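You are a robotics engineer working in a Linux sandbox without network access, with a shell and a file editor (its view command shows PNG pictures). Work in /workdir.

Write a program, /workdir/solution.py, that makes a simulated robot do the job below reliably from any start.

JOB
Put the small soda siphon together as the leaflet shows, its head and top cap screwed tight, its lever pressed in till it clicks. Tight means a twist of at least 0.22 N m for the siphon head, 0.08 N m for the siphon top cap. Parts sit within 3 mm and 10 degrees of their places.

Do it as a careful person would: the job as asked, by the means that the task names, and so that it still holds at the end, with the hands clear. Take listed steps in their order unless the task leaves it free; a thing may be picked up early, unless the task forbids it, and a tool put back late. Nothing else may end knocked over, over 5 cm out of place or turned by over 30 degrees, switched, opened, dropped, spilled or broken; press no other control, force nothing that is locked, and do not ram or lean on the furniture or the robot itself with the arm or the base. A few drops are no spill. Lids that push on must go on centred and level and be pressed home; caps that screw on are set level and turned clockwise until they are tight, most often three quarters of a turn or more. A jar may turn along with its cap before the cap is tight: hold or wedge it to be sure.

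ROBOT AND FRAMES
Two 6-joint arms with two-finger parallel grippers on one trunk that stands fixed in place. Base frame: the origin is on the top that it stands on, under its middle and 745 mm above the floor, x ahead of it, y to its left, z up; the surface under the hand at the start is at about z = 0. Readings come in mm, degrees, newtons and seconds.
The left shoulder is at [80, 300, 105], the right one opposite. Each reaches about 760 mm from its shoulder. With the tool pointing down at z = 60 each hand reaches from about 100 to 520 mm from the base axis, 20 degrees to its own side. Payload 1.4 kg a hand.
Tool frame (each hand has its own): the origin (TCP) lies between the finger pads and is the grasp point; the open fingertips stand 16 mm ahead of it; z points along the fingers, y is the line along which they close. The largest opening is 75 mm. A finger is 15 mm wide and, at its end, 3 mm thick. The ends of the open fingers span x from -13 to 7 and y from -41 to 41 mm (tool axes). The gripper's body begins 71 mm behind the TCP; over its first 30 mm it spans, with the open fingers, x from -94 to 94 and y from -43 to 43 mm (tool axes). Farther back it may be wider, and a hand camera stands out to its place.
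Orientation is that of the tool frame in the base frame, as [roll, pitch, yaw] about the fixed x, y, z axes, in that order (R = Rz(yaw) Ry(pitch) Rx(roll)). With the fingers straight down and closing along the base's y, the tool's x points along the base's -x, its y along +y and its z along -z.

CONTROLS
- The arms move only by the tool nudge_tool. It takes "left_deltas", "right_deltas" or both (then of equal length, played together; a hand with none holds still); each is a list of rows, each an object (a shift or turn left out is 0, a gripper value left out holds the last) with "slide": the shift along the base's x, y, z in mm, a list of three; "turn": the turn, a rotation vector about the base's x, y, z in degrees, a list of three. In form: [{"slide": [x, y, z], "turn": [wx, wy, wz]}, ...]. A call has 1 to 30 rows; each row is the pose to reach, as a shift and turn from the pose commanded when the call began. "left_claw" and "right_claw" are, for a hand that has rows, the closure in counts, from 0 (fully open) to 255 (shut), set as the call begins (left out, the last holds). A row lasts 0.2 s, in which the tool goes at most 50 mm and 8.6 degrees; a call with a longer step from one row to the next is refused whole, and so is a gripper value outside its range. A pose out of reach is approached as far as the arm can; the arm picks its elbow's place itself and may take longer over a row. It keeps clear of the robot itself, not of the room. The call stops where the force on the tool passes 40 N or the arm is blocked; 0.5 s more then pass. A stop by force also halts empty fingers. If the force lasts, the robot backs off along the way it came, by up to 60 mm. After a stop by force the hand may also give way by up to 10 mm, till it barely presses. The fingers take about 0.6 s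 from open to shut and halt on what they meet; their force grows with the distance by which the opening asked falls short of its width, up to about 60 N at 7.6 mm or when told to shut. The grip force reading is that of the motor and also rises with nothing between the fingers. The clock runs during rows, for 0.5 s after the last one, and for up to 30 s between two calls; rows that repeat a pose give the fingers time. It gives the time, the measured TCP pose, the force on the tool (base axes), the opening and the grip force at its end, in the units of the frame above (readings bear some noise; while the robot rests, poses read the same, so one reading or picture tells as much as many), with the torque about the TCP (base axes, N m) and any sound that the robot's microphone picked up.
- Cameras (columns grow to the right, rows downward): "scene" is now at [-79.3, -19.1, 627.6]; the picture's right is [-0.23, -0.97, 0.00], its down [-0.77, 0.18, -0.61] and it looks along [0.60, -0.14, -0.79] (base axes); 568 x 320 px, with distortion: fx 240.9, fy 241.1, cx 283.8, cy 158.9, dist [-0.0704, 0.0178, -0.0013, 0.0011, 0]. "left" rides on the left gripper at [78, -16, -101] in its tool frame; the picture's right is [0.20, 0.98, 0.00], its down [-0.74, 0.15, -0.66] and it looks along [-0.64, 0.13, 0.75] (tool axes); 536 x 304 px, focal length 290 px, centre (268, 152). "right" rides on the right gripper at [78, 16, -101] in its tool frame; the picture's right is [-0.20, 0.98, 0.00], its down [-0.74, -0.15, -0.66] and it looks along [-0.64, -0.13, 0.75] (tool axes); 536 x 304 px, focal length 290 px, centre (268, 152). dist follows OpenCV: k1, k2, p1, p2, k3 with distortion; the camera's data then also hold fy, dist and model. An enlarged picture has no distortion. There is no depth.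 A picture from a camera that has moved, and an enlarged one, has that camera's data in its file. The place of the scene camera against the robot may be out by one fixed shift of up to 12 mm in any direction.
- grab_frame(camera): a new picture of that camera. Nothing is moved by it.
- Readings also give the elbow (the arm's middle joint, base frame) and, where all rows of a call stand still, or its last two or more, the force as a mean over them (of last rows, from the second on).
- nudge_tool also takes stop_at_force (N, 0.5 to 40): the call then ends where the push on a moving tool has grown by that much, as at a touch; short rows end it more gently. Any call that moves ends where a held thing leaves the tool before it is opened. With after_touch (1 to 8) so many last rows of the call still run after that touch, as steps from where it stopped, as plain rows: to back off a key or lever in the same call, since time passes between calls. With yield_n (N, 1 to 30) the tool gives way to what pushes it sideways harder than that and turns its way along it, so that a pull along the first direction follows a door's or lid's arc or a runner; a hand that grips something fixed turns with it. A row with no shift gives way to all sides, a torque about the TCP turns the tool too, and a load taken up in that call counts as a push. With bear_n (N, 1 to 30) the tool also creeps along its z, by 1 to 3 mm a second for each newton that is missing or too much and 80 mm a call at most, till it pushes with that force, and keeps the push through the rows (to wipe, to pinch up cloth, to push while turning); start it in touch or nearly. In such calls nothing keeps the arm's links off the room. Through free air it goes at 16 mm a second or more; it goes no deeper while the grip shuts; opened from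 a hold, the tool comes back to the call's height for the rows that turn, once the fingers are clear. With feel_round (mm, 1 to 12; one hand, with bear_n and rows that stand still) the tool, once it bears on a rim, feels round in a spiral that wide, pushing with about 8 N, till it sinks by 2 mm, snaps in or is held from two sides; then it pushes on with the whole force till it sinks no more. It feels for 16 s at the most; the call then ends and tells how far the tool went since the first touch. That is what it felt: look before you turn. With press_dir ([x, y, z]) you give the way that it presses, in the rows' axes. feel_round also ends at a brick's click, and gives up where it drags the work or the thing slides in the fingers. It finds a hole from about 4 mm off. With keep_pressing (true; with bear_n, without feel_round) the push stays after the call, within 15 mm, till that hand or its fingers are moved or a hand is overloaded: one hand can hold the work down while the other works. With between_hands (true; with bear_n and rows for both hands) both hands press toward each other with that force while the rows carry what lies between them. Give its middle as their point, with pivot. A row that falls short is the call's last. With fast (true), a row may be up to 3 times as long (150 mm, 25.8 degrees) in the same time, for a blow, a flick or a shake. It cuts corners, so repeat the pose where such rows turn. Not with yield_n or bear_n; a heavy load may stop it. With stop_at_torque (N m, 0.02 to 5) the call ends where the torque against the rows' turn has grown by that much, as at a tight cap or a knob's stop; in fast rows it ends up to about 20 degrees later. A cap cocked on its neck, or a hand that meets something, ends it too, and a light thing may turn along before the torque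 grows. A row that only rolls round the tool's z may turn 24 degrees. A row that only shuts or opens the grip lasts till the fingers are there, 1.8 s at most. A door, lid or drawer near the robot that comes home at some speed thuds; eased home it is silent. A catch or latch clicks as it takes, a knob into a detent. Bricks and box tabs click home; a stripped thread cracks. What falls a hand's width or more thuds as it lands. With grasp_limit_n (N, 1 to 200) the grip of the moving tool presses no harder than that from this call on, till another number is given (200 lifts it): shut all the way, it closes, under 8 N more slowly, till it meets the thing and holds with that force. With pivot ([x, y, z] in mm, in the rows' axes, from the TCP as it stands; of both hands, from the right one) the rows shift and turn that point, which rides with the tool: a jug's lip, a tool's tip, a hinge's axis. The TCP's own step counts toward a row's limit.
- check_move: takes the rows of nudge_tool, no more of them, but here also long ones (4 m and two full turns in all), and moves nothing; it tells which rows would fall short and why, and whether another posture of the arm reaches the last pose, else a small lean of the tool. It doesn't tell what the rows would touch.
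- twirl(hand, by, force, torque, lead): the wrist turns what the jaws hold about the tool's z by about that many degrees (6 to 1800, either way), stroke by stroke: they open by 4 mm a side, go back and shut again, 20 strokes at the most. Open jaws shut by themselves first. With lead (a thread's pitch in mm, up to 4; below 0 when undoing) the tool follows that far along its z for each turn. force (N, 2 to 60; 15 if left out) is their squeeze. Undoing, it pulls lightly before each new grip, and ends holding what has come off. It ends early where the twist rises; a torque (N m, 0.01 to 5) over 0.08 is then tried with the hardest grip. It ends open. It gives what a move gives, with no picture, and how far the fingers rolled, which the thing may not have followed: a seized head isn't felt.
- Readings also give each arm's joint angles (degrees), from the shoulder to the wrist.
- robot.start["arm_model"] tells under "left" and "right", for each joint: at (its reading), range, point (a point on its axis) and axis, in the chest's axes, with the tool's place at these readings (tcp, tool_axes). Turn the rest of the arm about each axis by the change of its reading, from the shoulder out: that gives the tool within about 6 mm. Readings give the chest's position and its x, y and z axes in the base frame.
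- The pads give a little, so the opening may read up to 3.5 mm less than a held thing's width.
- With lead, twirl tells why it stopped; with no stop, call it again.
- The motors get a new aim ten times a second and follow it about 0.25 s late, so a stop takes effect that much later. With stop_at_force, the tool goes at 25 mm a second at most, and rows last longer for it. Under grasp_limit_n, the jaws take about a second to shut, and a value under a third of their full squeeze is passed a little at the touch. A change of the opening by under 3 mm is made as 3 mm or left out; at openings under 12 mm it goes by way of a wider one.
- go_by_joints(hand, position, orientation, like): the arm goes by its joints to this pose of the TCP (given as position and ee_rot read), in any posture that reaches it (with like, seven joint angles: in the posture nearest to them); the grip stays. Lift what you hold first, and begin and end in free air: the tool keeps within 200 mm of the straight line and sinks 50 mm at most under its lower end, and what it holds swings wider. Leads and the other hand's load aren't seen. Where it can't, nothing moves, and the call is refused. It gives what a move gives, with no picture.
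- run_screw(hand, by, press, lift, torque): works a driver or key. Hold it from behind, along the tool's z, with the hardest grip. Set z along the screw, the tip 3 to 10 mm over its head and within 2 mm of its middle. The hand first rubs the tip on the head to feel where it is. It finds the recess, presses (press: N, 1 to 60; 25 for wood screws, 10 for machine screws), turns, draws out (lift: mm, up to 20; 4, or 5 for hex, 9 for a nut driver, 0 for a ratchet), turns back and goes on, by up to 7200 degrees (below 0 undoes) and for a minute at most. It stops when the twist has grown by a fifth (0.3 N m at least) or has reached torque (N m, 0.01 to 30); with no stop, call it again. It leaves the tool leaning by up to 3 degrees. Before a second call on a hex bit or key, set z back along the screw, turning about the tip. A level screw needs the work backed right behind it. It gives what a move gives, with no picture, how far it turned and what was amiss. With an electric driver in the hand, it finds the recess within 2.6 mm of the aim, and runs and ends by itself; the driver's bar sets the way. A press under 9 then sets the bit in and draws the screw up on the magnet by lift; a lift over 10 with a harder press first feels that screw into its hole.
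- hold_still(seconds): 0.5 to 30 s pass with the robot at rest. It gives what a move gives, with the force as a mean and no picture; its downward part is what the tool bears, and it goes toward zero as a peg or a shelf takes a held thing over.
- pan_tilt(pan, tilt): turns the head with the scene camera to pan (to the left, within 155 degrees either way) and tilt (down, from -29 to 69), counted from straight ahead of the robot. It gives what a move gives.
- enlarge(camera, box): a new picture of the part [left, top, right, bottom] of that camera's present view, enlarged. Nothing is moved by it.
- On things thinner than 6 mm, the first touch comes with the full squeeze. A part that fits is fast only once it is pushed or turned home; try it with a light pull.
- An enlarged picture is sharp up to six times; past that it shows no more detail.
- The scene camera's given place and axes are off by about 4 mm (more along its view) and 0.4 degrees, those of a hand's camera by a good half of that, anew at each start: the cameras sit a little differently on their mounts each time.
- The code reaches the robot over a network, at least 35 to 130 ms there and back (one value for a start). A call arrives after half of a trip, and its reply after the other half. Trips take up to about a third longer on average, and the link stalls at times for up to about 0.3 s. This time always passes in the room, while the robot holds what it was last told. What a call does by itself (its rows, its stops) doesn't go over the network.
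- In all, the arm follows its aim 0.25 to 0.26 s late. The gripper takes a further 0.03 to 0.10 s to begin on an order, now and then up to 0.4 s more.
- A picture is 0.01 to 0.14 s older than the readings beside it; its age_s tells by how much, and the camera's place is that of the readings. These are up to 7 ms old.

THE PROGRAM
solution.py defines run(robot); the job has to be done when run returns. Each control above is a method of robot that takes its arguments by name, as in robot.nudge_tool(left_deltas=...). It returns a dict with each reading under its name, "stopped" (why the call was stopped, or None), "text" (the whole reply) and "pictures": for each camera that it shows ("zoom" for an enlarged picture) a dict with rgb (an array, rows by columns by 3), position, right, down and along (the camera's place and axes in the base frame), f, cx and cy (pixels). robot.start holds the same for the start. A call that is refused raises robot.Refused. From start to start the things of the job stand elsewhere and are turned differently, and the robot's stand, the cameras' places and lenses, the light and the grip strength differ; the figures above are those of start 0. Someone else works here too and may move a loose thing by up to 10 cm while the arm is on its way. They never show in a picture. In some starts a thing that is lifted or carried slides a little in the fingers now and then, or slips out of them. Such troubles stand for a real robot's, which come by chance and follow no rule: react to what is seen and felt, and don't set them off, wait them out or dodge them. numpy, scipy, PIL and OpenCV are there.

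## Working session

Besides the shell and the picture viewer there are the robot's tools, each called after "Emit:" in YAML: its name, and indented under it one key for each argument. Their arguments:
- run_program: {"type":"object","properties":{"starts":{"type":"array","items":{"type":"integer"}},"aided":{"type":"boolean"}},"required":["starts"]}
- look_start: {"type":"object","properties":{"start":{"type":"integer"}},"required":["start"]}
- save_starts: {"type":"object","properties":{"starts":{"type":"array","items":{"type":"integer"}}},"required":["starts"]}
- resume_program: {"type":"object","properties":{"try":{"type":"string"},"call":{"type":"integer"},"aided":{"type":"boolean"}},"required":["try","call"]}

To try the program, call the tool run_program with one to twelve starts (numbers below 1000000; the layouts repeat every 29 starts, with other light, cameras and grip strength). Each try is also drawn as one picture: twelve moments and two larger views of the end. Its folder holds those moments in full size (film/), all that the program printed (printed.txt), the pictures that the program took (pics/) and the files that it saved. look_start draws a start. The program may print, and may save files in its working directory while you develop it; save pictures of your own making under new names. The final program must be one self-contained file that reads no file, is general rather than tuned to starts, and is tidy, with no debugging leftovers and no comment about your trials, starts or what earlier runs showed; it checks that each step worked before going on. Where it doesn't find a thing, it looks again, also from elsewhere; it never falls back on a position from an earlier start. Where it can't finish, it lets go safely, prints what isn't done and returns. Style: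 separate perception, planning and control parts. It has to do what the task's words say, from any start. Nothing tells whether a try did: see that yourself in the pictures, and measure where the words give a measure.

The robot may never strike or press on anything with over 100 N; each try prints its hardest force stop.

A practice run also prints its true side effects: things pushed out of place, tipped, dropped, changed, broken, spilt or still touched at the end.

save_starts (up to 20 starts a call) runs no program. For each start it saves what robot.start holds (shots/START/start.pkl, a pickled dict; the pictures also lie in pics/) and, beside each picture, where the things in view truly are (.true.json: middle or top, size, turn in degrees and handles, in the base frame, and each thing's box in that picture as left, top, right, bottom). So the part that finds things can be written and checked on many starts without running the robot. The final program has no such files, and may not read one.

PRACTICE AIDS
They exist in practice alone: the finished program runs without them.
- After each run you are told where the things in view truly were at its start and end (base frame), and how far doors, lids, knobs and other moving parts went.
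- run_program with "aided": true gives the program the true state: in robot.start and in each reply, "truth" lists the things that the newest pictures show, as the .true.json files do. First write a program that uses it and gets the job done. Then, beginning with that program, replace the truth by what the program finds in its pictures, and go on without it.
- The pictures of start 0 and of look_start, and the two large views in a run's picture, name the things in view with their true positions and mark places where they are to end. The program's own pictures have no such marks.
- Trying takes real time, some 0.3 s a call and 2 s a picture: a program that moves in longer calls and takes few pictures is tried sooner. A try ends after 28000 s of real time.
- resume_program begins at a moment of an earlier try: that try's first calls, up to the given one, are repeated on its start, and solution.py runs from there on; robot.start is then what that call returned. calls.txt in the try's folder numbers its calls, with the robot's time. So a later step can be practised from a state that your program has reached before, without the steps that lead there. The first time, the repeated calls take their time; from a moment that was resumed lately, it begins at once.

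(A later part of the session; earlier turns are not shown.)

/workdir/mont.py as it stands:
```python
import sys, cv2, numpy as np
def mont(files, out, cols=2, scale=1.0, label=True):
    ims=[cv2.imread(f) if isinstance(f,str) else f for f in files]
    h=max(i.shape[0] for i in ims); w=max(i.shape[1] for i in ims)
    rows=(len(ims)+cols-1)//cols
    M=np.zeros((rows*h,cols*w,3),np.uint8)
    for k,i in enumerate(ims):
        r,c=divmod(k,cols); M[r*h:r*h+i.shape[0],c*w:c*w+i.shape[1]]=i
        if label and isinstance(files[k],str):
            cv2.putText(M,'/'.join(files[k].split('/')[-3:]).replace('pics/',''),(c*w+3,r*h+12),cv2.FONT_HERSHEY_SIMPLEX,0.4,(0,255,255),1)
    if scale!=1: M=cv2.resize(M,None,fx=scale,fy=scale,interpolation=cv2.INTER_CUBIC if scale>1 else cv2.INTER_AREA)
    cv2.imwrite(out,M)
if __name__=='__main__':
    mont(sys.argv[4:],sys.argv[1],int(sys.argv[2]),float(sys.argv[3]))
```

Emit:
run_program:
  starts: [87,88,89,90,91,92,93,94,95,96,97,98]

```text
start 87: the program ran to its end; ended at 1110 s after 805 calls; force stops 0; side effects: none; picture: runs/080_start87/film.png
truly, at the start (base frame, mm): small siphon bottle middle [331.0, 57.0, 93.0], turned 171.0 degrees; neck seal middle [259.0, 216.0, 6.0], turned -167.0 degrees; dip tube middle [496.0, -14.0, 100.0], turned -170.0 degrees; valve plunger middle [358.0, -58.0, 19.0], turned -108.0 degrees; valve spring middle [438.0, -229.0, 8.0], turned 137.0 degrees; siphon head middle [396.0, -142.0, 13.0], turned -134.0 degrees; siphon lever middle [205.0, -148.0, 7.0], turned -41.0 degrees; siphon top cap middle [224.0, -15.0, 14.0], turned 165.0 degrees; tube stand middle [496.0, -14.0, 25.0], turned -170.0 degrees; siphon leaflet middle [755.0, -280.0, 133.0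], turned -178.0 degrees
truly, at the end (base frame, mm): small siphon bottle middle [323.0, 49.0, 93.0], turned -28.0 degrees; valve plunger middle [323.0, 48.0, 224.0], turned 17.0 degrees; valve spring middle [324.0, 49.0, 231.0], turned 173.0 degrees; siphon head middle [307.0, 60.0, 202.0], turned -37.0 degrees; siphon lever middle [344.0, 33.0, 225.0], turned -36.0 degrees; siphon top cap middle [323.0, 49.0, 238.0], turned 168.0 degrees
  STOPPED 147 stopped in row 5 (right hand): the held thing left the tool; the commanded pose is now the measu
Trouble: the right hand was stopped: stopped in row 5 (right hand): the held thing left the tool; the commande
The siphon is put together.

start 88: the program ran to its end; ended at 1125 s after 746 calls; force stops 0; side effects: none; picture: runs/080_start88/film.png
truly, at the start (base frame, mm): small siphon bottle middle [364.0, 47.0, 93.0], turned 119.0 degrees; neck seal middle [264.0, 236.0, 6.0], turned 165.0 degrees; dip tube middle [538.0, 289.0, 100.0], turned -151.0 degrees; valve plunger middle [452.0, 220.0, 19.0], turned 121.0 degrees; valve spring middle [410.0, 189.0, 8.0], turned 52.0 degrees; siphon head middle [404.0, 478.0, 13.0], turned 156.0 degrees; siphon lever middle [178.0, -65.0, 7.0], turned 13.0 degrees; siphon top cap middle [109.0, 50.0, 14.0], turned -165.0 degrees; tube stand middle [538.0, 289.0, 25.0], turned -151.0 degrees; bicarbonate box middle [202.0, -442.0, 85.0], turned -145.0 degrees; siphon leaflet middle [784.0, 206.0, 133.0], turned -140.0 degrees
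truly, at the end (base frame, mm): small siphon bottle middle [364.0, 48.0, 93.0], turned 118.0 degrees; dip tube middle [364.0, 48.0, 113.0], turned 165.0 degrees; siphon head middle [355.0, 30.0, 202.0], turned 63.0 degrees; siphon lever middle [375.0, 72.0, 225.0], turned 64.0 degrees; siphon top cap middle [364.0, 48.0, 238.0], turned -91.0 degrees
The siphon is put together.

start 89: the program ran to its end; ended at 977 s after 703 calls; force stops 0; side effects: none; picture: runs/080_start89/film.png
truly, at the start (base frame, mm): small siphon bottle middle [200.0, 26.0, 93.0], turned -77.0 degrees; neck seal middle [355.0, 370.0, 6.0], turned 173.0 degrees; dip tube middle [390.0, 261.0, 100.0], turned -54.0 degrees; valve plunger middle [315.0, -205.0, 19.0], turned 25.0 degrees; siphon head middle [233.0, 130.0, 13.0], turned 17.0 degrees; siphon lever middle [455.0, -92.0, 7.0], turned 84.0 degrees; siphon top cap middle [484.0, -216.0, 14.0], turned 53.0 degrees; tube stand middle [390.0, 261.0, 25.0], turned -54.0 degrees; bicarbonate box middle [655.0, -470.0, 85.0], turned -100.0 degrees; siphon leaflet middle [595.0, 448.0, 133.0], turned -93.0 degrees
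truly, at the end (base frame, mm): small siphon bottle middle [202.0, 27.0, 93.0], turned -77.0 degrees; dip tube middle [202.0, 27.0, 113.0], turned -97.0 degrees; siphon head middle [197.0, 8.0, 202.0], turned 75.0 degrees; siphon lever middle [209.0, 53.0, 225.0], turned 74.0 degrees; siphon top cap middle [202.0, 27.0, 238.0], turned 105.0 degrees
The siphon is put together.

start 90: the program ran to its end; ended at 1134 s after 800 calls; force stops 0; side effects: none; picture: runs/080_start90/film.png
truly, at the start (base frame, mm): small siphon bottle middle [108.0, -132.0, 93.0], turned 127.0 degrees; neck seal middle [374.0, 27.0, 6.0], turned 121.0 degrees; dip tube middle [330.0, 127.0, 100.0], turned -85.0 degrees; valve plunger middle [141.0, -236.0, 19.0], turned -140.0 degrees; siphon head middle [199.0, 248.0, 13.0], turned -7.0 degrees; siphon lever middle [487.0, -218.0, 7.0], turned 26.0 degrees; siphon top cap middle [252.0, -361.0, 14.0], turned -132.0 degrees; siphon leaflet middle [557.0, 363.0, 133.0], turned -95.0 degrees; tube stand middle [330.0, 127.0, 25.0], turned -85.0 degrees; bicarbonate box middle [605.0, -520.0, 85.0], turned -100.0 degrees
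truly, at the end (base frame, mm): small siphon bottle middle [225.0, -18.0, 93.0], turned 50.0 degrees; valve spring middle [224.0, -19.0, 231.0], turned -139.0 degrees; siphon head middle [214.0, -35.0, 202.0], turned 58.0 degrees; siphon lever middle [239.0, 4.0, 225.0], turned 58.0 degrees; siphon top cap middle [225.0, -18.0, 238.0], turned -17.0 degrees
  STOPPED 178 stopped in row 6 (left hand): the held thing left the tool; the commanded pose is now the measur
Trouble: the left hand was stopped: stopped in row 6 (left hand): the held thing left the tool; the commanded 
The siphon is put together.

start 91: the program ran to its end; ended at 1316 s after 997 calls; force stops 0; side effects: none; picture: runs/080_start91/film.png
truly, at the start (base frame, mm): small siphon bottle middle [398.0, 102.0, 93.0], turned -142.0 degrees; neck seal middle [269.0, 227.0, 6.0], turned 7.0 degrees; dip tube middle [354.0, 214.0, 100.0], turned -89.0 degrees; valve plunger middle [239.0, -321.0, 19.0], turned 56.0 degrees; valve spring middle [490.0, -188.0, 8.0], turned 49.0 degrees; siphon head middle [170.0, 158.0, 13.0], turned 104.0 degrees; siphon lever middle [279.0, -166.0, 7.0], turned 132.0 degrees; siphon top cap middle [347.0, -316.0, 14.0], turned -4.0 degrees; tube stand middle [354.0, 214.0, 25.0], turned -89.0 degrees; siphon leaflet middle [568.0, 384.0, 133.0], turned -95.0 degrees; bicarbonate box middle [605.0, -520.0, 85.0], turned -100.0 degrees
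truly, at the end (base frame, mm): small siphon bottle middle [317.0, -4.0, 93.0], turned -80.0 degrees; valve plunger middle [317.0, -3.0, 224.0], turned -146.0 degrees; siphon head middle [332.0, -16.0, 202.0], turned 139.0 degrees; siphon lever middle [298.0, 14.0, 225.0], turned 138.0 degrees; siphon top cap middle [317.0, -4.0, 238.0], turned 69.0 degrees
  STOPPED 187 stopped in row 7 (left hand): the held thing left the tool; the commanded pose is now the measur
Trouble: the left hand was stopped: stopped in row 7 (left hand): the held thing left the tool; the commanded 
Trouble: the lever does not click
Trouble: the lever cannot be fitted as it is held
Trouble: the cap sits too high
The siphon is put together.

start 92: the program ran to its end; ended at 1465 s after 1289 calls; force stops 0; side effects: none; picture: runs/080_start92/film.png
truly, at the start (base frame, mm): small siphon bottle middle [169.0, 5.0, 93.0], turned -61.0 degrees; neck seal middle [322.0, 168.0, 6.0], turned 125.0 degrees; dip tube middle [414.0, 214.0, 100.0], turned -134.0 degrees; valve plunger middle [486.0, 60.0, 19.0], turned 80.0 degrees; siphon head middle [530.0, 236.0, 13.0], turned 139.0 degrees; siphon top cap middle [156.0, -136.0, 14.0], turned -74.0 degrees; tube stand middle [414.0, 214.0, 25.0], turned -134.0 degrees; bicarbonate box middle [166.0, -477.0, 85.0], turned -145.0 degrees; siphon leaflet middle [740.0, 160.0, 133.0], turned -130.0 degrees
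truly, at the end (base frame, mm): small siphon bottle middle [381.0, -56.0, 93.0], turned -40.0 degrees; neck seal middle [240.0, 180.0, 6.0], turned 112.0 degrees; dip tube middle [414.0, 214.0, 100.0], turned -134.0 degrees; valve plunger middle [486.0, 60.0, 19.0], turned 80.0 degrees; valve spring middle [336.0, 62.0, 8.0], turned -166.0 degrees; siphon head middle [530.0, 236.0, 13.0], turned 139.0 degrees; siphon lever middle [258.0, 31.0, 7.0], turned 170.0 degrees; siphon top cap middle [156.0, -136.0, 14.0], turned -74.0 degrees
Trouble: the seal does not go in
Trouble: the seal does not go in
Trouble: the seal does not go in
Trouble: the seal does not go in
Trouble: the seal does not go in
Trouble: the seal does not go in
Trouble: the seal does not go in
Trouble: the seal does not go in
Not done: put the seal in place; put the tube in place; put the head in place; screw the head tight; put the p

start 93: the program ran to its end; ended at 1162 s after 791 calls; force stops 0; side effects: none; picture: runs/080_start93/film.png
truly, at the start (base frame, mm): small siphon bottle middle [151.0, -130.0, 93.0], turned -81.0 degrees; neck seal middle [411.0, -178.0, 6.0], turned -106.0 degrees; dip tube middle [599.0, 18.0, 100.0], turned -166.0 degrees; valve plunger middle [236.0, 26.0, 19.0], turned 125.0 degrees; siphon head middle [393.0, 83.0, 15.0], turned -18.0 degrees; siphon lever middle [308.0, -4.0, 7.0], turned 167.0 degrees; siphon top cap middle [348.0, -144.0, 14.0], turned 90.0 degrees; siphon leaflet middle [727.0, -274.0, 133.0], turned 179.0 degrees; tube stand middle [599.0, 18.0, 25.0], turned -166.0 degrees
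truly, at the end (base frame, mm): small siphon bottle middle [274.0, 100.0, 93.0], turned 47.0 degrees; dip tube middle [274.0, 101.0, 113.0], turned -96.0 degrees; siphon head middle [289.0, 87.0, 202.0], turned 140.0 degrees; siphon lever middle [254.0, 117.0, 225.0], turned 141.0 degrees; siphon top cap middle [274.0, 100.0, 238.0], turned 98.0 degrees
The siphon is put together.

start 94: the program ran to its end; ended at 1033 s after 700 calls; force stops 0; side effects: none; picture: runs/080_start94/film.png
truly, at the start (base frame, mm): small siphon bottle middle [246.0, 1.0, 93.0], turned -82.0 degrees; neck seal middle [450.0, 348.0, 6.0], turned 110.0 degrees; dip tube middle [382.0, 203.0, 100.0], turned -102.0 degrees; valve plunger middle [185.0, 119.0, 19.0], turned 19.0 degrees; siphon head middle [240.0, 308.0, 13.0], turned 0.0 degrees; siphon lever middle [33.0, -181.0, 7.0], turned -145.0 degrees; siphon top cap middle [282.0, 130.0, 14.0], turned 159.0 degrees; tube stand middle [382.0, 203.0, 25.0], turned -102.0 degrees; siphon leaflet middle [655.0, 146.0, 133.0], turned -136.0 degrees; bicarbonate box middle [95.0, -477.0, 85.0], turned -145.0 degrees
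truly, at the end (base frame, mm): small siphon bottle middle [239.0, 0.0, 93.0], turned -171.0 degrees; valve plunger middle [239.0, 0.0, 224.0], turned -109.0 degrees; valve spring middle [239.0, 0.0, 231.0], turned -89.0 degrees; siphon head middle [227.0, 15.0, 202.0], turned -51.0 degrees; siphon lever middle [256.0, -21.0, 225.0], turned -50.0 degrees; siphon top cap middle [239.0, -1.0, 238.0], turned 134.0 degrees
The siphon is put together.

start 95: the program ran to its end; ended at 1282 s after 843 calls; force stops 0; side effects: none; picture: runs/080_start95/film.png
truly, at the start (base frame, mm): small siphon bottle middle [295.0, 97.0, 93.0], turned 96.0 degrees; neck seal middle [389.0, 161.0, 6.0], turned -148.0 degrees; dip tube middle [480.0, 331.0, 100.0], turned -122.0 degrees; valve plunger middle [202.0, 11.0, 19.0], turned 123.0 degrees; valve spring middle [435.0, 96.0, 8.0], turned -92.0 degrees; siphon lever middle [293.0, 222.0, 7.0], turned 125.0 degrees; siphon top cap middle [190.0, -95.0, 14.0], turned 103.0 degrees; tube stand middle [480.0, 331.0, 25.0], turned -122.0 degrees; bicarbonate box middle [166.0, -407.0, 85.0], turned -145.0 degrees; siphon leaflet middle [746.0, 254.0, 133.0], turned -140.0 degrees
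truly, at the end (base frame, mm): small siphon bottle middle [292.0, 85.0, 93.0], turned 1.0 degrees; valve plunger middle [292.0, 85.0, 224.0], turned 48.0 degrees; valve spring middle [291.0, 85.0, 231.0], turned -119.0 degrees; siphon head middle [277.0, 98.0, 202.0], turned -40.0 degrees; siphon lever middle [312.0, 68.0, 225.0], turned -40.0 degrees; siphon top cap middle [292.0, 85.0, 238.0], turned 131.0 degrees
Trouble: the lever is not where it was
Trouble: the grip on the lever failed
The siphon is put together.

start 96: the program ran to its end; ended at 1213 s after 855 calls; force stops 0; side effects: none; picture: runs/080_start96/film.png
truly, at the start (base frame, mm): small siphon bottle middle [394.0, -171.0, 93.0], turned 25.0 degrees; neck seal middle [308.0, 256.0, 6.0], turned -13.0 degrees; dip tube middle [400.0, 276.0, 100.0], turned -121.0 degrees; valve plunger middle [209.0, 181.0, 19.0], turned 4.0 degrees; valve spring middle [379.0, -24.0, 8.0], turned -121.0 degrees; siphon head middle [357.0, 441.0, 13.0], turned -47.0 degrees; siphon lever middle [299.0, -68.0, 7.0], turned 11.0 degrees; siphon top cap middle [402.0, 71.0, 14.0], turned 75.0 degrees; tube stand middle [400.0, 276.0, 25.0], turned -121.0 degrees; siphon leaflet middle [611.0, 387.0, 133.0], turned -85.0 degrees; bicarbonate box middle [655.0, -470.0, 85.0], turned -100.0 degrees
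truly, at the end (base frame, mm): small siphon bottle middle [300.0, 15.0, 93.0], turned -36.0 degrees; siphon head middle [288.0, 0.0, 202.0], turned 55.0 degrees; siphon lever middle [315.0, 37.0, 225.0], turned 54.0 degrees; siphon top cap middle [300.0, 15.0, 238.0], turned 76.0 degrees
Trouble: the spring is not where it was
The siphon is put together.

start 97: the program ran to its end; ended at 1093 s after 748 calls; force stops 0; side effects: none; picture: runs/080_start97/film.png
truly, at the start (base frame, mm): small siphon bottle middle [130.0, -74.0, 93.0], turned -75.0 degrees; neck seal middle [157.0, 166.0, 6.0], turned 84.0 degrees; dip tube middle [335.0, 155.0, 100.0], turned -76.0 degrees; valve plunger middle [185.0, -246.0, 19.0], turned 142.0 degrees; valve spring middle [385.0, -234.0, 8.0], turned 156.0 degrees; siphon head middle [241.0, 282.0, 13.0], turned 96.0 degrees; siphon lever middle [252.0, -229.0, 7.0], turned 139.0 degrees; siphon top cap middle [432.0, 24.0, 14.0], turned -142.0 degrees; tube stand middle [335.0, 154.0, 25.0], turned -76.0 degrees; siphon leaflet middle [521.0, 444.0, 133.0], turned -86.0 degrees; bicarbonate box middle [555.0, -470.0, 85.0], turned -100.0 degrees
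truly, at the end (base frame, mm): small siphon bottle middle [295.0, 6.0, 93.0], turned 117.0 degrees; neck seal middle [295.0, 5.0, 184.0], turned -48.0 degrees; valve plunger middle [295.0, 6.0, 224.0], turned -23.0 degrees; valve spring middle [295.0, 6.0, 231.0], turned -166.0 degrees; siphon head middle [308.0, 21.0, 202.0], turned -129.0 degrees; siphon lever middle [279.0, -15.0, 225.0], turned -129.0 degrees; siphon top cap middle [295.0, 6.0, 238.0], turned -170.0 degrees
Trouble: the seal is not where it was
The siphon is put together.

start 98: the program ran to its end; ended at 1176 s after 828 calls; force stops 0; side effects: none; picture: runs/080_start98/film.png
truly, at the start (base frame, mm): small siphon bottle middle [452.0, 345.0, 93.0], turned -132.0 degrees; neck seal middle [284.0, 91.0, 6.0], turned -60.0 degrees; dip tube middle [419.0, 220.0, 100.0], turned -134.0 degrees; valve plunger middle [172.0, -33.0, 19.0], turned -84.0 degrees; siphon head middle [339.0, -9.0, 13.0], turned -18.0 degrees; siphon lever middle [177.0, 72.0, 7.0], turned 139.0 degrees; siphon top cap middle [46.0, 150.0, 14.0], turned 135.0 degrees; tube stand middle [419.0, 220.0, 25.0], turned -134.0 degrees; bicarbonate box middle [95.0, -477.0, 85.0], turned -145.0 degrees; siphon leaflet middle [684.0, 248.0, 133.0], turned -135.0 degrees
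truly, at the end (base frame, mm): small siphon bottle middle [376.0, 101.0, 93.0], turned -65.0 degrees; valve spring middle [376.0, 102.0, 231.0], turned -12.0 degrees; siphon head middle [393.0, 92.0, 202.0], turned 151.0 degrees; siphon lever middle [353.0, 114.0, 225.0], turned 151.0 degrees; siphon top cap middle [376.0, 101.0, 238.0], turned 76.0 degrees
Trouble: the spring is not where it was
The siphon is put together.
```

```bash
cd /workdir; cat o.sh; head -c 14000 runs/080_start92/out.txt | cut -c1-220
```

```text
# o.sh [run] : condensed out.txt
d=/workdir/runs/$1; [ -n "$1" -a -d "$d" ] || d=$(ls -d /workdir/runs/${1:-}* | tail -1)
cut -c1-${W:-170} $d/out.txt | grep -v "single\|# [0-9]* siphon\|examine\|gone \[\]\|mount"
===== STEP 0 look at the table: call 0 clock 0.0 real 0 cpu 0
  # 1 mount 0.91 n848 [0.27 1.26 2.13] axis [ 0.04 -0.01]
  # 2 mount 0.91 n848 [-0.22 -0.99 -1.2 ] axis [-0.    0.04]
  # examine coloured 0.79 bare 1.00
  # 3 examine bottle m0.61 0.61 n160 [170.34   8.81  -0.1 ] axis [0.08 0.19]
  # examine coloured 0.94 bare 1.00
  # 4 examine stand m0.47 0.47 n234 [415.18 217.98  -0.2 ] axis [-1.17 -1.55]
  # examine coloured 0.85 bare 1.00
  # 5 examine tube m0.74 0.74 n155 [411.78 216.29  12.06] axis [0.08 0.2 ]
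  # examine coloured 0.71 bare 1.00
  # 6 examine head m0.72 0.72 n192 [498.42 227.17  26.2 ] axis [31.81 45.68]
  # examine coloured 1.00 bare 1.00
  # 7 examine cap m0.86 0.86 n99 [ 159.72 -132.07   -0.46] axis [-0.33  0.72]
  # examine coloured 0.27 bare 0.85
  # 8 examine lever m0.13 0.22 n103 [325.65 175.49  -0.08] axis [0.03 0.03]
  # examine coloured 1.00 bare 1.00
  # 9 examine seal m0.81 0.81 n82 [322.35 171.01  -0.08] axis [0.11 0.19]
  # examine coloured 1.00 bare 1.00
  # 10 examine plunger m0.83 0.83 n63 [487.2   63.83  -0.05] axis [-0.4   0.39]
  # examine coloured 1.00 bare 1.00
  # 11 examine spring m0.55 0.55 n107 [337.22  66.09   0.  ] axis [-0.49  0.37]
  # 12 sight bottle 0.76 n78 [162.66   7.97  -7.21] axis [-0.12 -1.74]
  # 13 sight stand 0.51 n267 [410.22 206.43  -3.64] axis [-0.14 -0.65]
  # 14 sight plunger 0.70 n132 [481.28  44.7   -3.46] axis [-0.04  2.1 ]
  # 15 sight bottle 0.73 n101 [174.31  15.65  -3.66] axis [-2.59  1.43]
  # 16 sight stand 0.46 n290 [408.18 216.54  -5.27] axis [-0.38 -0.01]
  # 17 sight plunger 0.69 n144 [495.04  56.88  -4.5 ] axis [-0.06  0.32]
  # examine coloured 1.00 bare 1.00
  # 18 examine lever m0.74 0.74 n141 [279.3   27.54  -0.66] axis [0.37 0.5 ]
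===== STEP 1 stand the bottle between the arms: call 50 clock 46.6 real 64 cpu 9
site [380. -60.   0.] [163.88   5.78  -0.  ]
  # 19 sight bottle 0.77 n139 [162.74   3.67  -1.32] axis [ 0.83 -0.19]
approach bottle left 6 merit 44 lean 60 [-75.05 -30.01 148.48   3.02 -11.73  -5.94]
  # 20 sight bottle 0.66 n133 [164.05   0.33   2.  ] axis [0.31 0.65]
  # 21 sight bottle 0.66 n161 [165.33   2.82   0.87] axis [-0.02  0.15]
at grasp t61.1 left p [163.91   9.27 107.1 ] lag [0.81 0.33 0.  ] E [ 0.06 -0.32 -0.37  0.09] F [ 1.8 -1.4  1. ] M [-0.02 -0.03  0.01] w 74.9 0.0 None {}
lifted t65.1 left p [163.92   9.03 124.5 ] lag [-0.64 -0.17 -2.73] E [-0.4   1.84  5.44 -0.02] F [ 0.4  0.5 -5.3] M [-0.01 -0.01  0.  ] w 63.7 50.2 None {}
  # 22 inspect bottle 0.58 n134 [165.95  -0.82  15.91] axis [-0.58  2.81]
   in hand change [ 0.07 -3.17 -0.11] [ 1.58 -0.28  0.46]
  # 23 inspect bottle 0.63 n136 [378.7  -59.06  20.1 ] axis [-0.34 -0.44]
   in hand change [-0.34 -0.06  0.52] [-0.69  0.64  0.1 ]
put down t73.3 left p [378.95 -57.33 110.81] lag [ 0.73 -1.52  6.77] E [ 1.08 -1.29  2.26 -0.06] F [-0.6 -0.2 -2.2] M [0.08 0.08 0.04] w 63.7 50.0 None {}
  # 24 sight bottle 0.68 n134 [380.5  -59.81   1.73] axis [-0.37  0.34]
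===== STEP 2 put the seal in place: call 74 clock 79.8 real 105 cpu 15
  # 25 sight seal 0.87 n208 [321.51 167.17   0.58] axis [ 0.3  -0.06]
approach seal right 46 merit 45 lean 26 [62.35 49.12 59.05 45.24  7.45 11.92]
  # 26 sight seal 0.86 n247 [321.06 167.07   0.87] axis [0.38 0.02]
  # 27 sight seal 0.86 n251 [321.88 167.34   0.84] axis [ 0.29 -0.05]
at grasp t98.1 right p [318.96 165.47  20.94] lag [-0.8   0.34  1.8 ] E [ 0.41  0.81 -0.75 -0.01] F [-1.2 -2.   0.1] M [-0.06  0.03 -0.06] w 50.0 0.1 None {}
lifted t101.3 right p [318.35 164.27  38.16] lag [-0.48 -1.54 -5.3 ] E [-0.42 -0.47  1.29  0.01] F [-1.2 -2.7 -2.3] M [ 0.08 -0.03  0.01] w 24.1 2.3 None {}
  # 28 inspect seal 0.69 n202 [321.64 167.21  19.33] axis [0.34 0.15]
   in hand change [-0.17  0.05  0.22] [-1.72 -0.39 -1.54]
  gone []
  # 29 inspect seal 0.73 n202 [377.46 -56.12 198.19] axis [0.06 0.19]
   in hand change [0.02 0.18 0.19] [ 0.15  0.09 -0.19]
  # 30 sight bottle 0.69 n139 [377.29 -59.66  -1.63] axis [0.81 0.17]
  # 31 sight bottle 0.72 n97 [377.49 -58.5   -0.5 ] axis [ 0.19 -0.28]
  hover 0 [ -1.45   0.97 190.85]
  # 32 siphon right 0.62 n248 [376.99 -59.17  -0.95] axis [0.67 0.42]
  # 33 single 0.69 n205 [376.66 -59.04 191.38] axis [0.02 0.43]
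  # 34 siphon left 0.56 n212 [378.89 -60.62  -0.42] axis [ 0.02 -0.  ]
  # 35 single 0.82 n122 [374.45 -58.55 192.59] axis [-0.68  1.19]
   compare [-1.73 -1.89  1.52] [-0.58 -0.17  0.02] [0.65 0.64]
  foot [ -3.17  -0.92 192.36] bias [-1.76 -1.8   1.52]
  hover 0 [ -0.24   0.38 186.42]
  # 36 siphon right 0.64 n242 [377.28 -58.97  -0.7 ] axis [0.64 0.26]
  # 37 single 0.72 n203 [378.25 -58.04 185.86] axis [0.55 0.06]
  # 38 siphon left 0.56 n215 [379.37 -61.65  -0.17] axis [-0.22  0.51]
  # 39 single 0.85 n132 [377.19 -57.27 186.34] axis [-0.35  0.6 ]
   compare [-0.1   0.29 -0.28] [-0.26 -0.31 -0.16] [0.68 0.76]
  foot [ -0.34   0.67 186.14] bias [-1.9  -1.47  1.24]
  hover 3 [ -0.05  -0.08 188.  ]
descend 181.5 foot [  1.18   0.49 184.21] t127.7 right p [377.6  -59.98 201.56] lag [0.39 0.78 4.66] E [ 0.34  0.4  -1.44 -0.01] F [3.4 1.6 7.8] M [-0.08  0.11  0.06] w 24.1 1.3 None {}
  hover 0 [  0.49  -0.14 188.29]
descend 181.5 foot [  0.55   0.03 184.71] t132.5 right p [376.96 -60.45 202.06] lag [ 0.2  -0.17  5.23] E [ 0.41  0.49 -1.71  0.  ] F [0.9 1.2 3.8] M [-0.03  0.06  0.03] w 24.1 1.7 None {}
  hover 3 [ -0.31   0.07 186.79]
descend 181.5 foot [  0.77   0.66 184.6 ] t144.2 right p [377.23 -59.77 201.97] lag [0.55 0.62 4.89] E [ 0.68  0.68 -1.51  0.02] F [4.4 3.2 7.9] M [-0.05  0.1   0.02] w 24.1 1.7 None {}
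  hover 0 [  0.19   0.17 187.89]
  # 40 siphon right 0.63 n244 [377.42 -59.04  -0.61] axis [0.59 0.35]
  # 41 single 0.75 n201 [379.23 -58.55 187.28] axis [ 0.43 -0.77]
  # 42 siphon left 0.56 n227 [379.85 -61.36  -0.04] axis [-0.27  0.59]
  # 43 single 0.81 n131 [378.24 -58.4  187.7 ] axis [-0.33 -0.22]
   compare [ 0.26 -0.12 -0.24] [ 0.08 -0.34 -0.37] [0.66 0.79]
  foot [  0.45   0.06 187.65] bias [-1.69 -1.6   1.  ]
  hover 1 [ -0.07  -0.56 187.56]
descend 181.5 foot [  0.58  -0.46 184.37] t155.1 right p [376.91 -60.72 202.01] lag [0.42 0.09 4.88] E [ 0.75  0.81 -1.56  0.02] F [2.2 2.1 3.6] M [-0.04  0.   -0.04] w 24.1 1.9 None {}
  hover 2 [  0.32   0.23 188.06]
descend 181.5 foot [  1.     0.6  184.28] t164.6 right p [377.24 -59.75 201.88] lag [1.02 0.54 5.08] E [ 0.47  0.55 -1.55  0.  ] F [2.4 2.1 4. ] M [-0.04  0.   -0.04] w 24.1 1.8 None {}
  hover 0 [ -0.13  -0.07 187.76]
descend 181.5 foot [  0.21  -0.13 184.17] t169.4 right p [376.52 -60.42 201.8 ] lag [ 0.28 -0.18  4.95] E [ 0.68  0.74 -1.62 -0.  ] F [1.  1.4 5.9] M [-0.11  0.04 -0.01] w 24.1 1.5 None {}
  hover 0 [ -0.17  -0.   187.26]
  # 44 siphon right 0.64 n244 [377.17 -58.66  -0.96] axis [0.68 0.25]
  # 45 single 0.73 n202 [378.79 -58.54 187.12] axis [ 0.86 -0.77]
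  # 46 siphon left 0.57 n222 [380.49 -62.09   0.06] axis [-0.45  0.9 ]
  # 47 single 0.81 n132 [377.57 -58.62 187.61] axis [ 0.05 -0.07]
   compare [-0.08 -0.01  0.32] [-0.02 -0.06 -0.23] [0.63 0.79]
  foot [ -0.24  -0.01 187.58] bias [-1.78 -1.61  1.32]
  hover 1 [ -0.83  -0.34 187.78]
descend 181.5 foot [ -0.73  -0.53 184.59] t180.4 right p [375.61 -60.86 201.89] lag [ 0.24 -0.58  5.41] E [ 0.48  0.69 -1.8  -0.01] F [2.4 2.3 4.4] M [-0.08  0.05  0.01] w 24.1 2.4 None {}
  hover 0 [ -0.55  -0.2  186.58]
descend 181.5 foot [ -0.17  -0.15 184.79] t185.2 right p [376.17 -60.47 202.09] lag [ 0.68 -0.04  5.25] E [ 0.44  0.64 -1.67  0.  ] F [1.8 0.3 3.7] M [-0.04  0.    0.02] w 24.1 1.5 None {}
  hover 1 [ -0.8    0.33 188.48]
descend 181.5 foot [ -0.02   0.35 184.59] t192.3 right p [376.29 -59.99 201.88] lag [0.65 0.2  5.82] E [ 0.44  0.62 -1.84  0.02] F [2.2 0.6 4.7] M [-0.05 -0.01 -0.03] w 24.1 2.1 None {}
  hover 0 [  0.27   0.26 186.67]
  # 48 siphon right 0.64 n243 [377.59 -59.44  -0.65] axis [0.63 0.32]
  # 49 single 0.72 n201 [378.82 -57.85 186.04] axis [ 0.94 -0.52]
  # 50 siphon left 0.55 n219 [380.35 -61.2   -0.3 ] axis [-0.23  0.45]
  # 51 single 0.80 n131 [377.8  -57.84 186.7 ] axis [0.01 0.23]
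   compare [-0.54  0.38 -0.09] [-0.1   0.46  0.08] [0.66 0.71]
  foot [ -0.27   0.65 186.58] bias [-2.25 -1.2   1.22]
  hover 5 [  0.    -0.94 188.19]
descend 181.5 foot [  0.24  -0.8  184.61] t212.2 right p [377.03 -61.55 201.97] lag [-0.27  0.29  4.57] E [ 0.49  0.31 -1.51 -0.  ] F [5.6 6.1 7.8] M [-0.1   0.06 -0.08] w 24.1 1.9 None {}
  hover 0 [ -0.08  -1.32 187.59]
descend 181.5 foot [  0.44  -0.8  184.4 ] t216.9 right p [377.28 -61.51 201.78] lag [-0.4   0.65  4.36] E [ 0.61  0.39 -1.43 -0.01] F [1.1 1.4 3. ] M [-0.02  0.04  0.02] w 24.1 1.3 None {}
  hover 3 [  0.42  -0.92 189.17]
descend 181.5 foot [  0.46  -0.84 184.39] t228.6 right p [377.28 -61.48 201.77] lag [-0.19  0.71  4.76] E [ 0.68  0.6  -1.53  0.02] F [1.1 1.1 4.5] M [-0.06  0.03 -0.03] w 24.1 2.4 None {}
  hover 0 [  0.42  -0.14 188.97]
  # 52 siphon right 0.62 n246 [377.47 -59.02  -1.09] axis [0.66 0.34]
  # 53 single 0.72 n201 [379.51 -59.11 188.83] axis [ 1.04 -0.43]
  # 54 siphon left 0.55 n222 [379.89 -60.14  -0.31] axis [-0.04  0.09]
  # 55 single 0.79 n125 [378.16 -58.38 189.49] axis [0.07 0.23]
   compare [ 0.11 -0.45  0.34] [-0.18  0.56  0.23] [0.67 0.67]
  foot [  0.53  -0.59 189.31] bias [-2.05 -1.62  1.56]
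  hover 0 [  0.93   0.13 187.82]
descend 181.5 foot [  1.33   0.18 184.63] t237.3 right p [377.84 -60.13 201.62] lag [0.45 0.33 5.19] E [ 0.68  0.57 -1.63  0.01] F [1.7 0.7 3.9] M [-0.03  0.03  0.  ] w 24.1 2.2 None {}
  hover 0 [  0.71  -0.07 187.51]
descend 181.5 foot [  1.27   0.28 185.03] t242.1 right p [377.74 -60.08 202.01] lag [0.54 0.12 5.47] E [ 0.61  0.49 -1.72  0.  ] F [2.2 1.7 4. ] M [-0.04  0.   -0.02] w 24.1 1.5 None {}
  hover 0 [  0.98  -0.24 188.11]
descend 181.5 foot [  1.07   0.11 184.73] t246.9 right p [377.57 -60.19 201.72] lag [-0.22  0.76  5.2 ] E [ 0.73  0.55 -1.66  0.03] F [2.5 0.6 4.4] M [-0.02  0.01 -0.02] w 24.1 1.7 None {}
  hover 0 [ -0.21  -0.29 188.41]
  # 56 siphon right 0.61 n244 [377.05 -59.01  -0.63] axis [0.64 0.42]
  # 57 single 0.76 n201 [379.09 -59.2  187.6 ] axis [ 0.38 -0.77]
  # 58 siphon left 0.55 n225 [380.12 -60.26  -0.38] axis [-0.11  0.12]
  # 59 single 0.80 n127 [377.56 -58.17 188.31] axis [-0.53 -0.06]
   compare [ 0.32 -0.38 -0.33] [0.01 0.07 0.51] [0.7  0.65]
  foot [  0.12  -0.68 188.07] bias [-1.71 -2.01  1.23]
  hover 0 [  0.31   0.79 189.48]
descend 181.5 foot [ -0.13   0.29 184.69] t255.4 right p [376.05 -59.64 202.01] lag [-0.43 -0.11  5.63] E [ 0.84  0.64 -1.88 -0.  ] F [1.7 1.2 4.9] M [-0.06  0.02  0.01] w 24.1 1.4 None {}
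  hover 0 [  0.29   1.28 188.37]
descend 181.5 foot [  0.48   1.51 184.69] t260.1 right p [376.69 -58.45 202.01] lag [0.76 0.61 5.73] E [ 0.92  0.6  -1.76 -0.  ] F [4.5 3.4 7.9] M [-0.06  0.09 -0.03] w 24.1 2.1 None {}
  hover 1 [  0.13   1.17 189.07]
descend 181.5 foot [  0.42   1.14 184.49] t267.2 right p [376.58 -58.8  201.8 ] lag [-0.3   0.99  6.33] E [ 0.96  0.57 -2.02 -0.  ] F [3.1 1.4 4.4] M [-0.02  0.03  0.01] w 24.1 1.3 None {}
Trouble: the seal does not go in
  # 60 inspect seal 0.74 n201 [379.9  -56.06 200.67] axis [-0.72 -1.41]
   in hand change [-0.44 -0.9   0.4 ] [ 0.01 -0.02 -0.06]
  gone []
  gone []
  # 61 inspect seal 0.68 n200 [378.12 -58.55 201.67] axis [-0.71 -0.16]
   in hand change [-0.06 -0.14  0.22] [-0.13 -0.05  0.19]
  # 62 sight bottle 0.66 n133 [378.37 -59.31  -1.83] axis [ 0.66 -0.16]
  # 63 sight bottle 0.69 n95 [379.61 -56.9   -2.02] axis [-0.41 -0.3 ]
  hover 1 [ -0.14   0.15 192.53]
  # 64 siphon right 0.60 n249 [375.39 -59.22  -0.27] axis [0.98 0.18]
  # 65 single 0.68 n205 [377.43 -58.99 192.76] axis [-0.03  0.08]
  # 66 siphon left 0.50 n209 [377.22 -63.17  -0.07] axis [0.2  0.56]
  # 67 single 0.78 n119 [375.55 -57.2  194.37] axis [-0.28  1.67]
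   compare [-2.61 -0.17  1.39] [0.37 0.46 0.55] [0.62 0.52]
  foot [ -2.75  -0.02 193.93] bias [-2.53 -0.23  1.39]
  hover 0 [  0.24   0.86 187.84]
  # 68 siphon right 0.63 n246 [375.51 -58.55  -0.62] axis [1.07 0.1 ]
  # 69 single 0.69 n201 [379.21 -58.49 187.45] axis [-0.09  0.13]
  # 70 siphon left 0.48 n222 [377.27 -55.16   1.29] axis [0.16 0.16]
  # 71 single 0.86 n128 [378.31 -60.27 187.54] axis [-0.7  1.2]
   compare [ 0.38 -0.44 -0.09] [ 0.04 -0.12 -1.11] [0.68 0.36]
  foot [  0.63   0.42 187.75] bias [-2.17 -0.67  1.3 ]
  hover 0 [ -0.06  -0.56 187.45]
descend 181.5 foot [  0.37  -0.12 184.69] t294.4 right p [375.78 -58.81 202.07] lag [-0.16  0.96  5.03] E [ 0.77  0.35 -1.76  0.06] F [1.6 2.2 3. ] M [-0.05  0.03  0.  ] w 24.1 1.6 None {}
  hover 0 [ -0.2   -0.19 188.85]
descend 181.5 foot [ -0.35   0.2  184.58] t299.2 right p [375.09 -58.48 201.97] lag [-0.39  0.62  5.15] E [ 0.92  0.4  -1.82  0.07] F [2.8 2.4 6.4] M [-0.04  0.08  0.  ] w 24.1 1.1 None {}
  hover 2 [ -0.02  -0.02 187.66]
descend 181.5 foot [  0.4    0.45 184.7 ] t308.5 right p [375.72 -58.38 202.05] lag [-0.22  0.86  6.3 ] E [ 0.75  0.33 -2.15 -0.01] F [1.5 3.2 4.3] M [-0.02  0.01 -0.03] w 24.1 1.6 None {}
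  hover 0 [ -0.2   -0.37 186.95]
  # 72 siphon right 0.66 n242 [375.51 -58.56  -0.15] axis [1.04 0.1 ]
  # 73 single 0.71 n204 [378.3  -59.3  186.26] axis [-0.12  0.47]
  # 74 siphon left 0.48 n217 [379.28 -58.07   0.97] axis [-0.39  0.52]
  # 75 single 0.89 n131 [377.4 -59.9 186.6] axis [-0.8   1.53]
   compare [-0.35  0.01 -0.23] [-0.02  0.06 -0.58] [0.66 0.51]
  foot [ -0.55  -0.36 186.71] bias [-2.51 -0.66  1.07]
  hover 0 [ -0.42  -0.15 188.22]
descend 181.5 foot [ -0.24  -0.25 184.45] t317.2 right p [375.55 -58.95 202.07] lag [-1.14  0.42  5.83] E [ 1.13  0.62 -2.12  0.01] F [1.  2.  4.3] M [-0.01  0.02  0.01] w 24.1 1.2 None {}
  hover 0 [  0.19   0.01 187.51]
descend 181.5 foot [  0.06   0.1  184.74] t322.2 right p [375.88 -58.58 202.37] lag [-0.79  0.82  6.01] E [ 1.32  0.7  -2.13  0.03] F [2.5 1.6 4. ] M [0.03 0.01 0.02] w 24.1 1.9 None {}
  hover 0 [  0.06   0.02 186.91]
descend 181.5 foot [  0.11   0.17 184.45] t327.0 right p [375.88 -58.56 202.06] lag [-0.67  0.73  5.44] E [ 1.    0.53 -1.92  0.  ] F [1.1 2.4 4.1] M [ 0.05 -0.01 -0.01] 
```

```bash
cd /workdir && cat tr.py; cat src/f_sight.py
```

```text
import sys,glob
from mont import mont
run=sorted(glob.glob('/workdir/runs/*'))[-1] if sys.argv[1]=='-' else sorted(glob.glob(f'/workdir/runs/{sys.argv[1]}*'))[0]
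ns=[]
for a in sys.argv[4:]:
    if '-' in a: x,y=a.split('-'); ns+=range(int(x),int(y)+1)
    else: ns.append(int(a))
fs=[f for n in ns for f in glob.glob(f'{run}/tr/{n:03d}.jpg')]
mont(fs,'/workdir/tmp/a.png',int(sys.argv[2]),float(sys.argv[3]),label=False)


# =====================================================================================
# Perception: taking pictures and measuring in them
# =====================================================================================

def corners_of(balls):
    """Points that span some balls."""
    return (balls[:, None, :3] + balls[:, None, 3:] * np.vstack([np.eye(3), -np.eye(3)])).reshape(-1, 3)


class Eyes:
    """The three cameras. A hand's camera is placed by the calibration and by the look of its own fingers."""

    def __init__(self, link, hands, calibration, world):
        self.link, self.hands, self.calibration, self.world = link, hands, calibration, world
        self.whole = {name: View(picture) for name, picture in link.readings['pictures'].items()}
        self.mounts = {side: inv(link.poses[side]) @ self.whole[side].frame for side in SIDES}
        self.scene_shift, self.scene_marks = np.zeros(3), []

    def measure_mount(self, hand):
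        """Find a camera's place on its hand from the open fingers. Tells whether they were seen well."""
        view = View(self.link.call('grab_frame', camera=hand.side)['pictures'][hand.side], self.mounts[hand.side])
        shape = finger_shape(hand.opening, edges=True).around(view.eye)
        fits = [refine([view], shape, pose(start), np.eye(4), stiffness(2.5, 0.2, 0.2), (12, 8, 5, 3, 2, 1.5))
                for start in [(0, 0, 0), (3, 0, 3), (-3, 0, -3), (3, 0, -3), (-3, 0, 3)]]
        best = max(fits, key=lambda fit: fit.score)
        trace('mount', view, [(shape, best.T)], best)  # dev
        if best.score > 0.7:
            self.mounts[hand.side] = inv(best.T) @ view.frame
        return best.score > 0.7

    def camera(self, name):
        """A camera as it stands now, for working out what it would show."""
        if name in SIDES:
            self.whole[name].frame = self.hands[name].pose @ self.mounts[name]
        return self.whole[name]

    def commands(self, name, point):
        """Whether a camera has a point in view, with no arm in between."""
        camera = self.camera(name)
        arms = [hand.arm_balls(bare=True) for hand in self.hands.values() if hand.side != name]
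        return camera.holds(camera.project(point), 8) and not Balls(np.vstack(arms)).hides(point[None], camera.eye)[0]

    def picture(self, name, points=None, margin=0.0):
        """A new view, enlarged to show the points with a margin of so many millimetres."""
        box = None
        if points is not None:
            camera = self.camera(name)
            pixels = camera.project(points)
            scale = camera.scale(np.mean(points, 0))
            half = (pixels.max(0) - pixels.min(0)) / 2 + margin * scale
            half = camera.size / 2 * np.clip(np.max(2 * half / camera.size), max(scale, 1.0) / 6, 1)
            middle = np.clip((pixels.max(0) + pixels.min(0)) / 2, half, camera.size - half)
            if half[0] < 0.45 * camera.size[0]:
                box = [round(float(v), 1) for v in np.clip(np.r_[middle - half, middle + half], 0, np.tile(camera.size, 2))]
        reply = self.link.call('enlarge', camera=name, box=box) if box else self.link.call('grab_frame', camera=name)
        view = View(reply['pictures']['zoom' if box else name])
        if name in SIDES:
            view.frame = self.hands[name].pose @ self.mounts[name]
        else:
            view.frame = shifted(view.frame, self.scene_shift)
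            self.whole[name] = self.whole[name] if box else view
        view.covers = [(finger_shape(hand.opening), hand.pose) for hand in sorted(self.hands.values(), key=lambda hand: hand.side != name)
                       if hand.side == name or points is not None and norm(hand.pose[:3, 3] - np.mean(points, 0)) < 130]
        return view

    def note(self, thing, T, camera, view):
        """Take down where a search has found a thing."""
        if camera == 'scene':
            thing.place(T, self.scene_doubt)
            thing.scene_ray = view.eye - self.scene_shift, unit(apply(T, thing.shape.middle) - view.eye)
        else:
            shift, lean = self.calibration.doubt(camera, self.hands[camera].joints)
            thing.place(T, min(25.0, 4 + 2 * shift + math.radians(2 * lean) * norm(T[:3, 3] - view.eye)))
        thing.landmark = None

    @property
    def scene_doubt(self):
        return (18.0, 11.0, 8.0, 6.0)[min(len(self.scene_marks), 3)]

    def _follow_landmarks(self):
        """Bring the landmarks' things, the scene camera's place and the things that only it has seen up to date."""
        H, g = np.eye(3) / 9.0 ** 2, np.zeros(3)
        for (eye, ray), mark, height in self.scene_marks:
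            weight = (np.eye(3) - np.outer(ray, ray)) / 3.0 ** 2
            H, g = H + weight, g + weight @ (np.append(self.calibration.landmarks[mark]['place'], height) - eye)
        self.scene_shift = np.linalg.solve(H, g)
        for thing in self.world.loose():
            middle = apply(thing.T, thing.shape.middle)
            if thing.landmark is not None:
                thing.T = shifted(thing.T, np.append(self.calibration.landmarks[thing.landmark]['place'] - middle[:2], 0))
            elif thing.scene_ray is not None:
                eye, ray = thing.scene_ray[0] + self.scene_shift, thing.scene_ray[1]
                thing.T, thing.doubt = shifted(thing.T, eye + ray * (middle[2] - eye[2]) / ray[2] - middle), self.scene_doubt

    def sight(self, hand, thing, reach=None):
        """Find a thing on the table near where it was, with a hand's camera. Tells whether it was there."""
        slack = 2.5 * self.calibration.doubt(hand.side, hand.joints)[0]
        reach = thing.doubt + 4 + slack if reach is None else reach
        shape = self.world.siphon_shape() if thing is self.world.bottle else thing.shape
        balls = self.world.balls_of(thing)
        view = self.picture(hand.side, corners_of(balls[balls[:, 2] > balls[:, 2].max() - 70]), reach)
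        if hand.load:
            view.covers.append((hand.load.shape, hand.pose @ hand.load.in_hand))
        steady = thing.standing and thing.name not in ('tube', 'spring')
        middle, turns = apply(thing.T, shape.middle), (0,)
        if thing.doubt > 5 and thing.name == 'spring':
            turns = range(0, 360, 30)
        elif thing.doubt > 5 and not (thing.body.round and thing.standing):
            turns = (0, -8, 8, -16, 16)
        guesses = [turned(thing.T, rot_z(turn), middle) for turn in turns]
        sight = unit(middle - view.eye)
        K = stiffness(reach, 0.1 if thing.name == 'tube' and thing.standing else 4, 1 if thing is self.world.bottle else 20, rise=reach if steady or sight[2] > -0.5 else 0.1 + slack / 8)
        if not steady and sight[2] > -0.5:
            K[:3, :3] += np.outer(sight, sight) / (0.3 * thing.doubt) ** 2
        fit = locate([view], shape, guesses, reach, K, tries=8 if thing.name == 'spring' else 4)
        trace('sight ' + thing.name, view, [(shape, fit.T)], fit)  # dev
        if fit.score < (0.33 if thing.name in ('tube', 'spring') and not thing.dim else 0.42):
            return False
        before, ray, mark = hand.pose, thing.scene_ray, None
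        if steady:
            fit.covariance[:3, :3] += np.outer(middle - view.eye, middle - view.eye) * 0.006 ** 2
            mark = self.calibration.add(hand.side, hand.joints, fit, shape.middle, thing.landmark)
        T = hand.pose @ inv(before) @ fit.T
        if mark is not None or thing is self.world.bottle:
            T = settled(thing.body, T)
        elif steady:
            T = turned(T, align(T[:3, 2], EZ), apply(T, shape.middle))
        thing.place(T, 1.0)
        if mark is not None and ray is not None and norm(apply(thing.T, shape.middle) - middle) < 30:
            self.scene_marks.append((ray, mark, thing.shape.middle[2]))
        thing.landmark, thing.dim, thing.tumbled = mark, False, False
        self._follow_landmarks()
        return True

    def glance(self, hand, thing):
        """Sight a thing if it lies well within the view of a hand's camera. Tells whether it was seen."""
        camera, middle = self.camera(hand.side), apply(thing.T, thing.shape.middle)
        fingers = Balls(moved_balls(hand.pose, hand.balls()))
        return (40 < camera.depth(middle) < 450 and camera.holds(camera.project(middle), 30)
                and not fingers.hides(middle[None], camera.eye)[0] and self.sight(hand, thing))

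    def inspect(self, hand, reach=5.0):
        """Measure how a hand holds its load. Tells whether the load was seen."""
        thing, guess, across = hand.load, hand.pose @ hand.load.in_hand, hand.pose[:3, 1]
        balls = moved_balls(guess, thing.body.balls)
        view = self.picture(hand.side, corners_of(balls[np.linalg.norm(balls[:, :3] - hand.pose[:3, 3], axis=1) < 75]), reach + 2)
        guesses = [turned(hand.pose @ thing.in_hand, rot(across * turn), hand.pose[:3, 3]) for turn in ((0, -6, 6) if reach < 8 else range(-36, 37, 6))]
        fit = locate([view], thing.shape, guesses, reach, stiffness(reach, 1.5, 5, across, rise=0.8))
        trace('inspect ' + thing.name, view, [(thing.shape, fit.T)], fit)  # dev
        seen = fit.score > (0.33 if thing.name in ('tube', 'spring') else 0.4)
        if seen:
            print('   in hand change', rotvec(inv(hand.pose) @ fit.T @ inv(thing.in_hand)), apply(inv(hand.pose) @ fit.T, thing.part.grip) - apply(thing.in_hand, thing.part.grip))  # dev
            thing.in_hand = inv(hand.pose) @ fit.T
        return seen

    def aligned(self, name, siphon, points, margin, covers=()):
        """A view of some points, its camera shifted so that it shows the siphon where that is reckoned to be; or None."""
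        T, wide = self.world.bottle.T, self.scene_doubt + 3 if name == 'scene' else 4.0 + self.world.bottle.doubt
        if not self.commands(name, apply(T, siphon.middle - 4 * EZ)):
            return None
        view = self.picture(name, points, max(wide, margin))
        fit = locate([view], siphon, [T], wide, stiffness(wide, 1, 3), covers)
        trace(f'siphon {name}', view, [(siphon, fit.T)], fit)  # dev
        if fit.count < 40 or fit.count * (fit.score - 0.32) < 5:
            return None
        move = apply(T, siphon.middle) - apply(fit.T, siphon.middle)
        view.frame = shifted(view.frame, move)
        if name in SIDES:
            view.covers[0] = view.covers[0][0], shifted(view.covers[0][1], move)
        return view

    def over_siphon(self, name, thing, guess, mouth, reach):
        """An aligned view of a part over the siphon's mouth, or None."""
        siphon, T = self.world.siphon_shape(thing.name), self.world.bottle.T
        low = apply(T, (0, 0, min(mouth, siphon.middle[2] + 3) - 20))
        top = guess[:3, 3] + EZ * max(55 if thing.name == 'tube' else 16, mouth + 12 - guess[2, 3])
        view = self.aligned(name, siphon.around(mouth * EZ), np.array([low, top]), reach, [(thing.shape, guess)])
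        if view is not None:
            view.covers.append((siphon, T))
        return view

    def find_spout(self, cameras):
        """Measure which way the head's spout points. Tells whether the cameras showed that."""
        bottle, head = self.world.bottle, self.world.bottle.T @ self.world.fitted['head']
        siphon, points = self.world.siphon_shape().around(215 * EZ), apply(head, np.vstack([50 * CIRCLE + 20 * EZ, 60 * EZ]))
        loads = [(hand.load.shape, hand.pose @ hand.load.in_hand) for hand in self.hands.values() if hand.load]
        views = list(filter(None, (self.aligned(name, siphon, points, 5.0, loads) for name in cameras)))
        for view in views:
            view.covers += loads + [(self.world.siphon_shape('head'), bottle.T)]
        fit = spin_search(views, SHAPES['spout'], head) if views else None
        if fit is not None:
            bottle.T, bottle.oriented = pose(bottle.T[:3, 3], rot_z(heading(fit.T[:3, 0]))), True
        return fit is not None

    def compare(self, thing, views, guess, gate, reach):
        """A part's pose over the siphon, from the first two of some views that agree on it from different sides; or None."""
        spot = EZ * max(0.0, gate - 12 - guess[2, 3])
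        shape, place, earlier = thing.shape.around(spot), apply(guess, spot), []
        for view in filter(None, views):
            sight = unit(place - view.eye)
            near, far = (locate([view], shape, [guess], span, stiffness(span, 2, 2, sight, rise=1.5)) for span in (reach, 12.0))
            fit = far if far.score > near.score + 0.12 else near
            if fit is far: print('   FAR', thing.name, round(near.score, 2), round(far.score, 2), far.position - near.position)  # dev
            trace('single', view, [(shape, fit.T)], fit)  # dev
            if fit.score < 0.3:
                continue
            weight = (np.eye(3) - np.outer(sight, sight)) / 0.3 ** 2
            pull = weight @ (apply(fit.T, spot) - place)
            for first, first_sight, first_weight, first_pull in earlier:
                if norm(cross(sight, first_sight)) > 0.5:
                    move = np.linalg.solve(weight + first_weight + np.diag([reach ** -2, reach ** -2, 1.5 ** -2]), pull + first_pull)
                    fit = refine([first, view], shape, shifted(guess, move), K=stiffness(1.5, 1.0, 3.0), reaches=(5, 3, 2, 1.5))
                    scores = [judge([one], shape, fit.T)[0] for one in (first, view)]
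                    print('   compare', apply(fit.T, spot) - place, rotvec(fit.T[:3, :3] @ guess[:3, :3].T), np.array(scores))  # dev
                    if min(scores) > 0.3:
                        return fit.T
            earlier.append((view, sight, weight, pull))
        return None

    def seated(self, thing, cameras, guess):
        """The pose of a part that sits on the siphon's axis at about a guessed height, by the first camera that sees it; or None."""
        mouth = min(thing.part.gates[-1], guess[2, 3] + 10) if thing.name != 'tube' else thing.part.gates[0]
        turns = range(0, 360, 30) if thing.name == 'spring' else (0,)
        for name in cameras:
            view = self.over_siphon(name, thing, guess, mouth, 14.0 if thing.name != 'head' else 30.0)
            if view is not None:
                shape = thing.shape.around(EZ * max(0.0, mouth - guess[2, 3]))
                fit = locate([view], shape, [guess @ pose(rotation=rot_z(turn)) for turn in turns], 6.0, stiffness(0.5, 1.5, 10, rise=6))
                trace('seated ' + thing.name, view, [(shape, fit.T)], fit)  # dev
                aside = norm((apply(fit.T, shape.middle) - apply(guess, shape.middle))[:2])
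                if fit.score > 0.4 and aside < 3 and fit.position[2] > thing.part.seat - 3.5:
                    return fit.T
        return None
```

```bash
cd /workdir && python3 tr.py 080_start92 2 0.9 36 37 38 39 70 71
```

```text
(no output)
```

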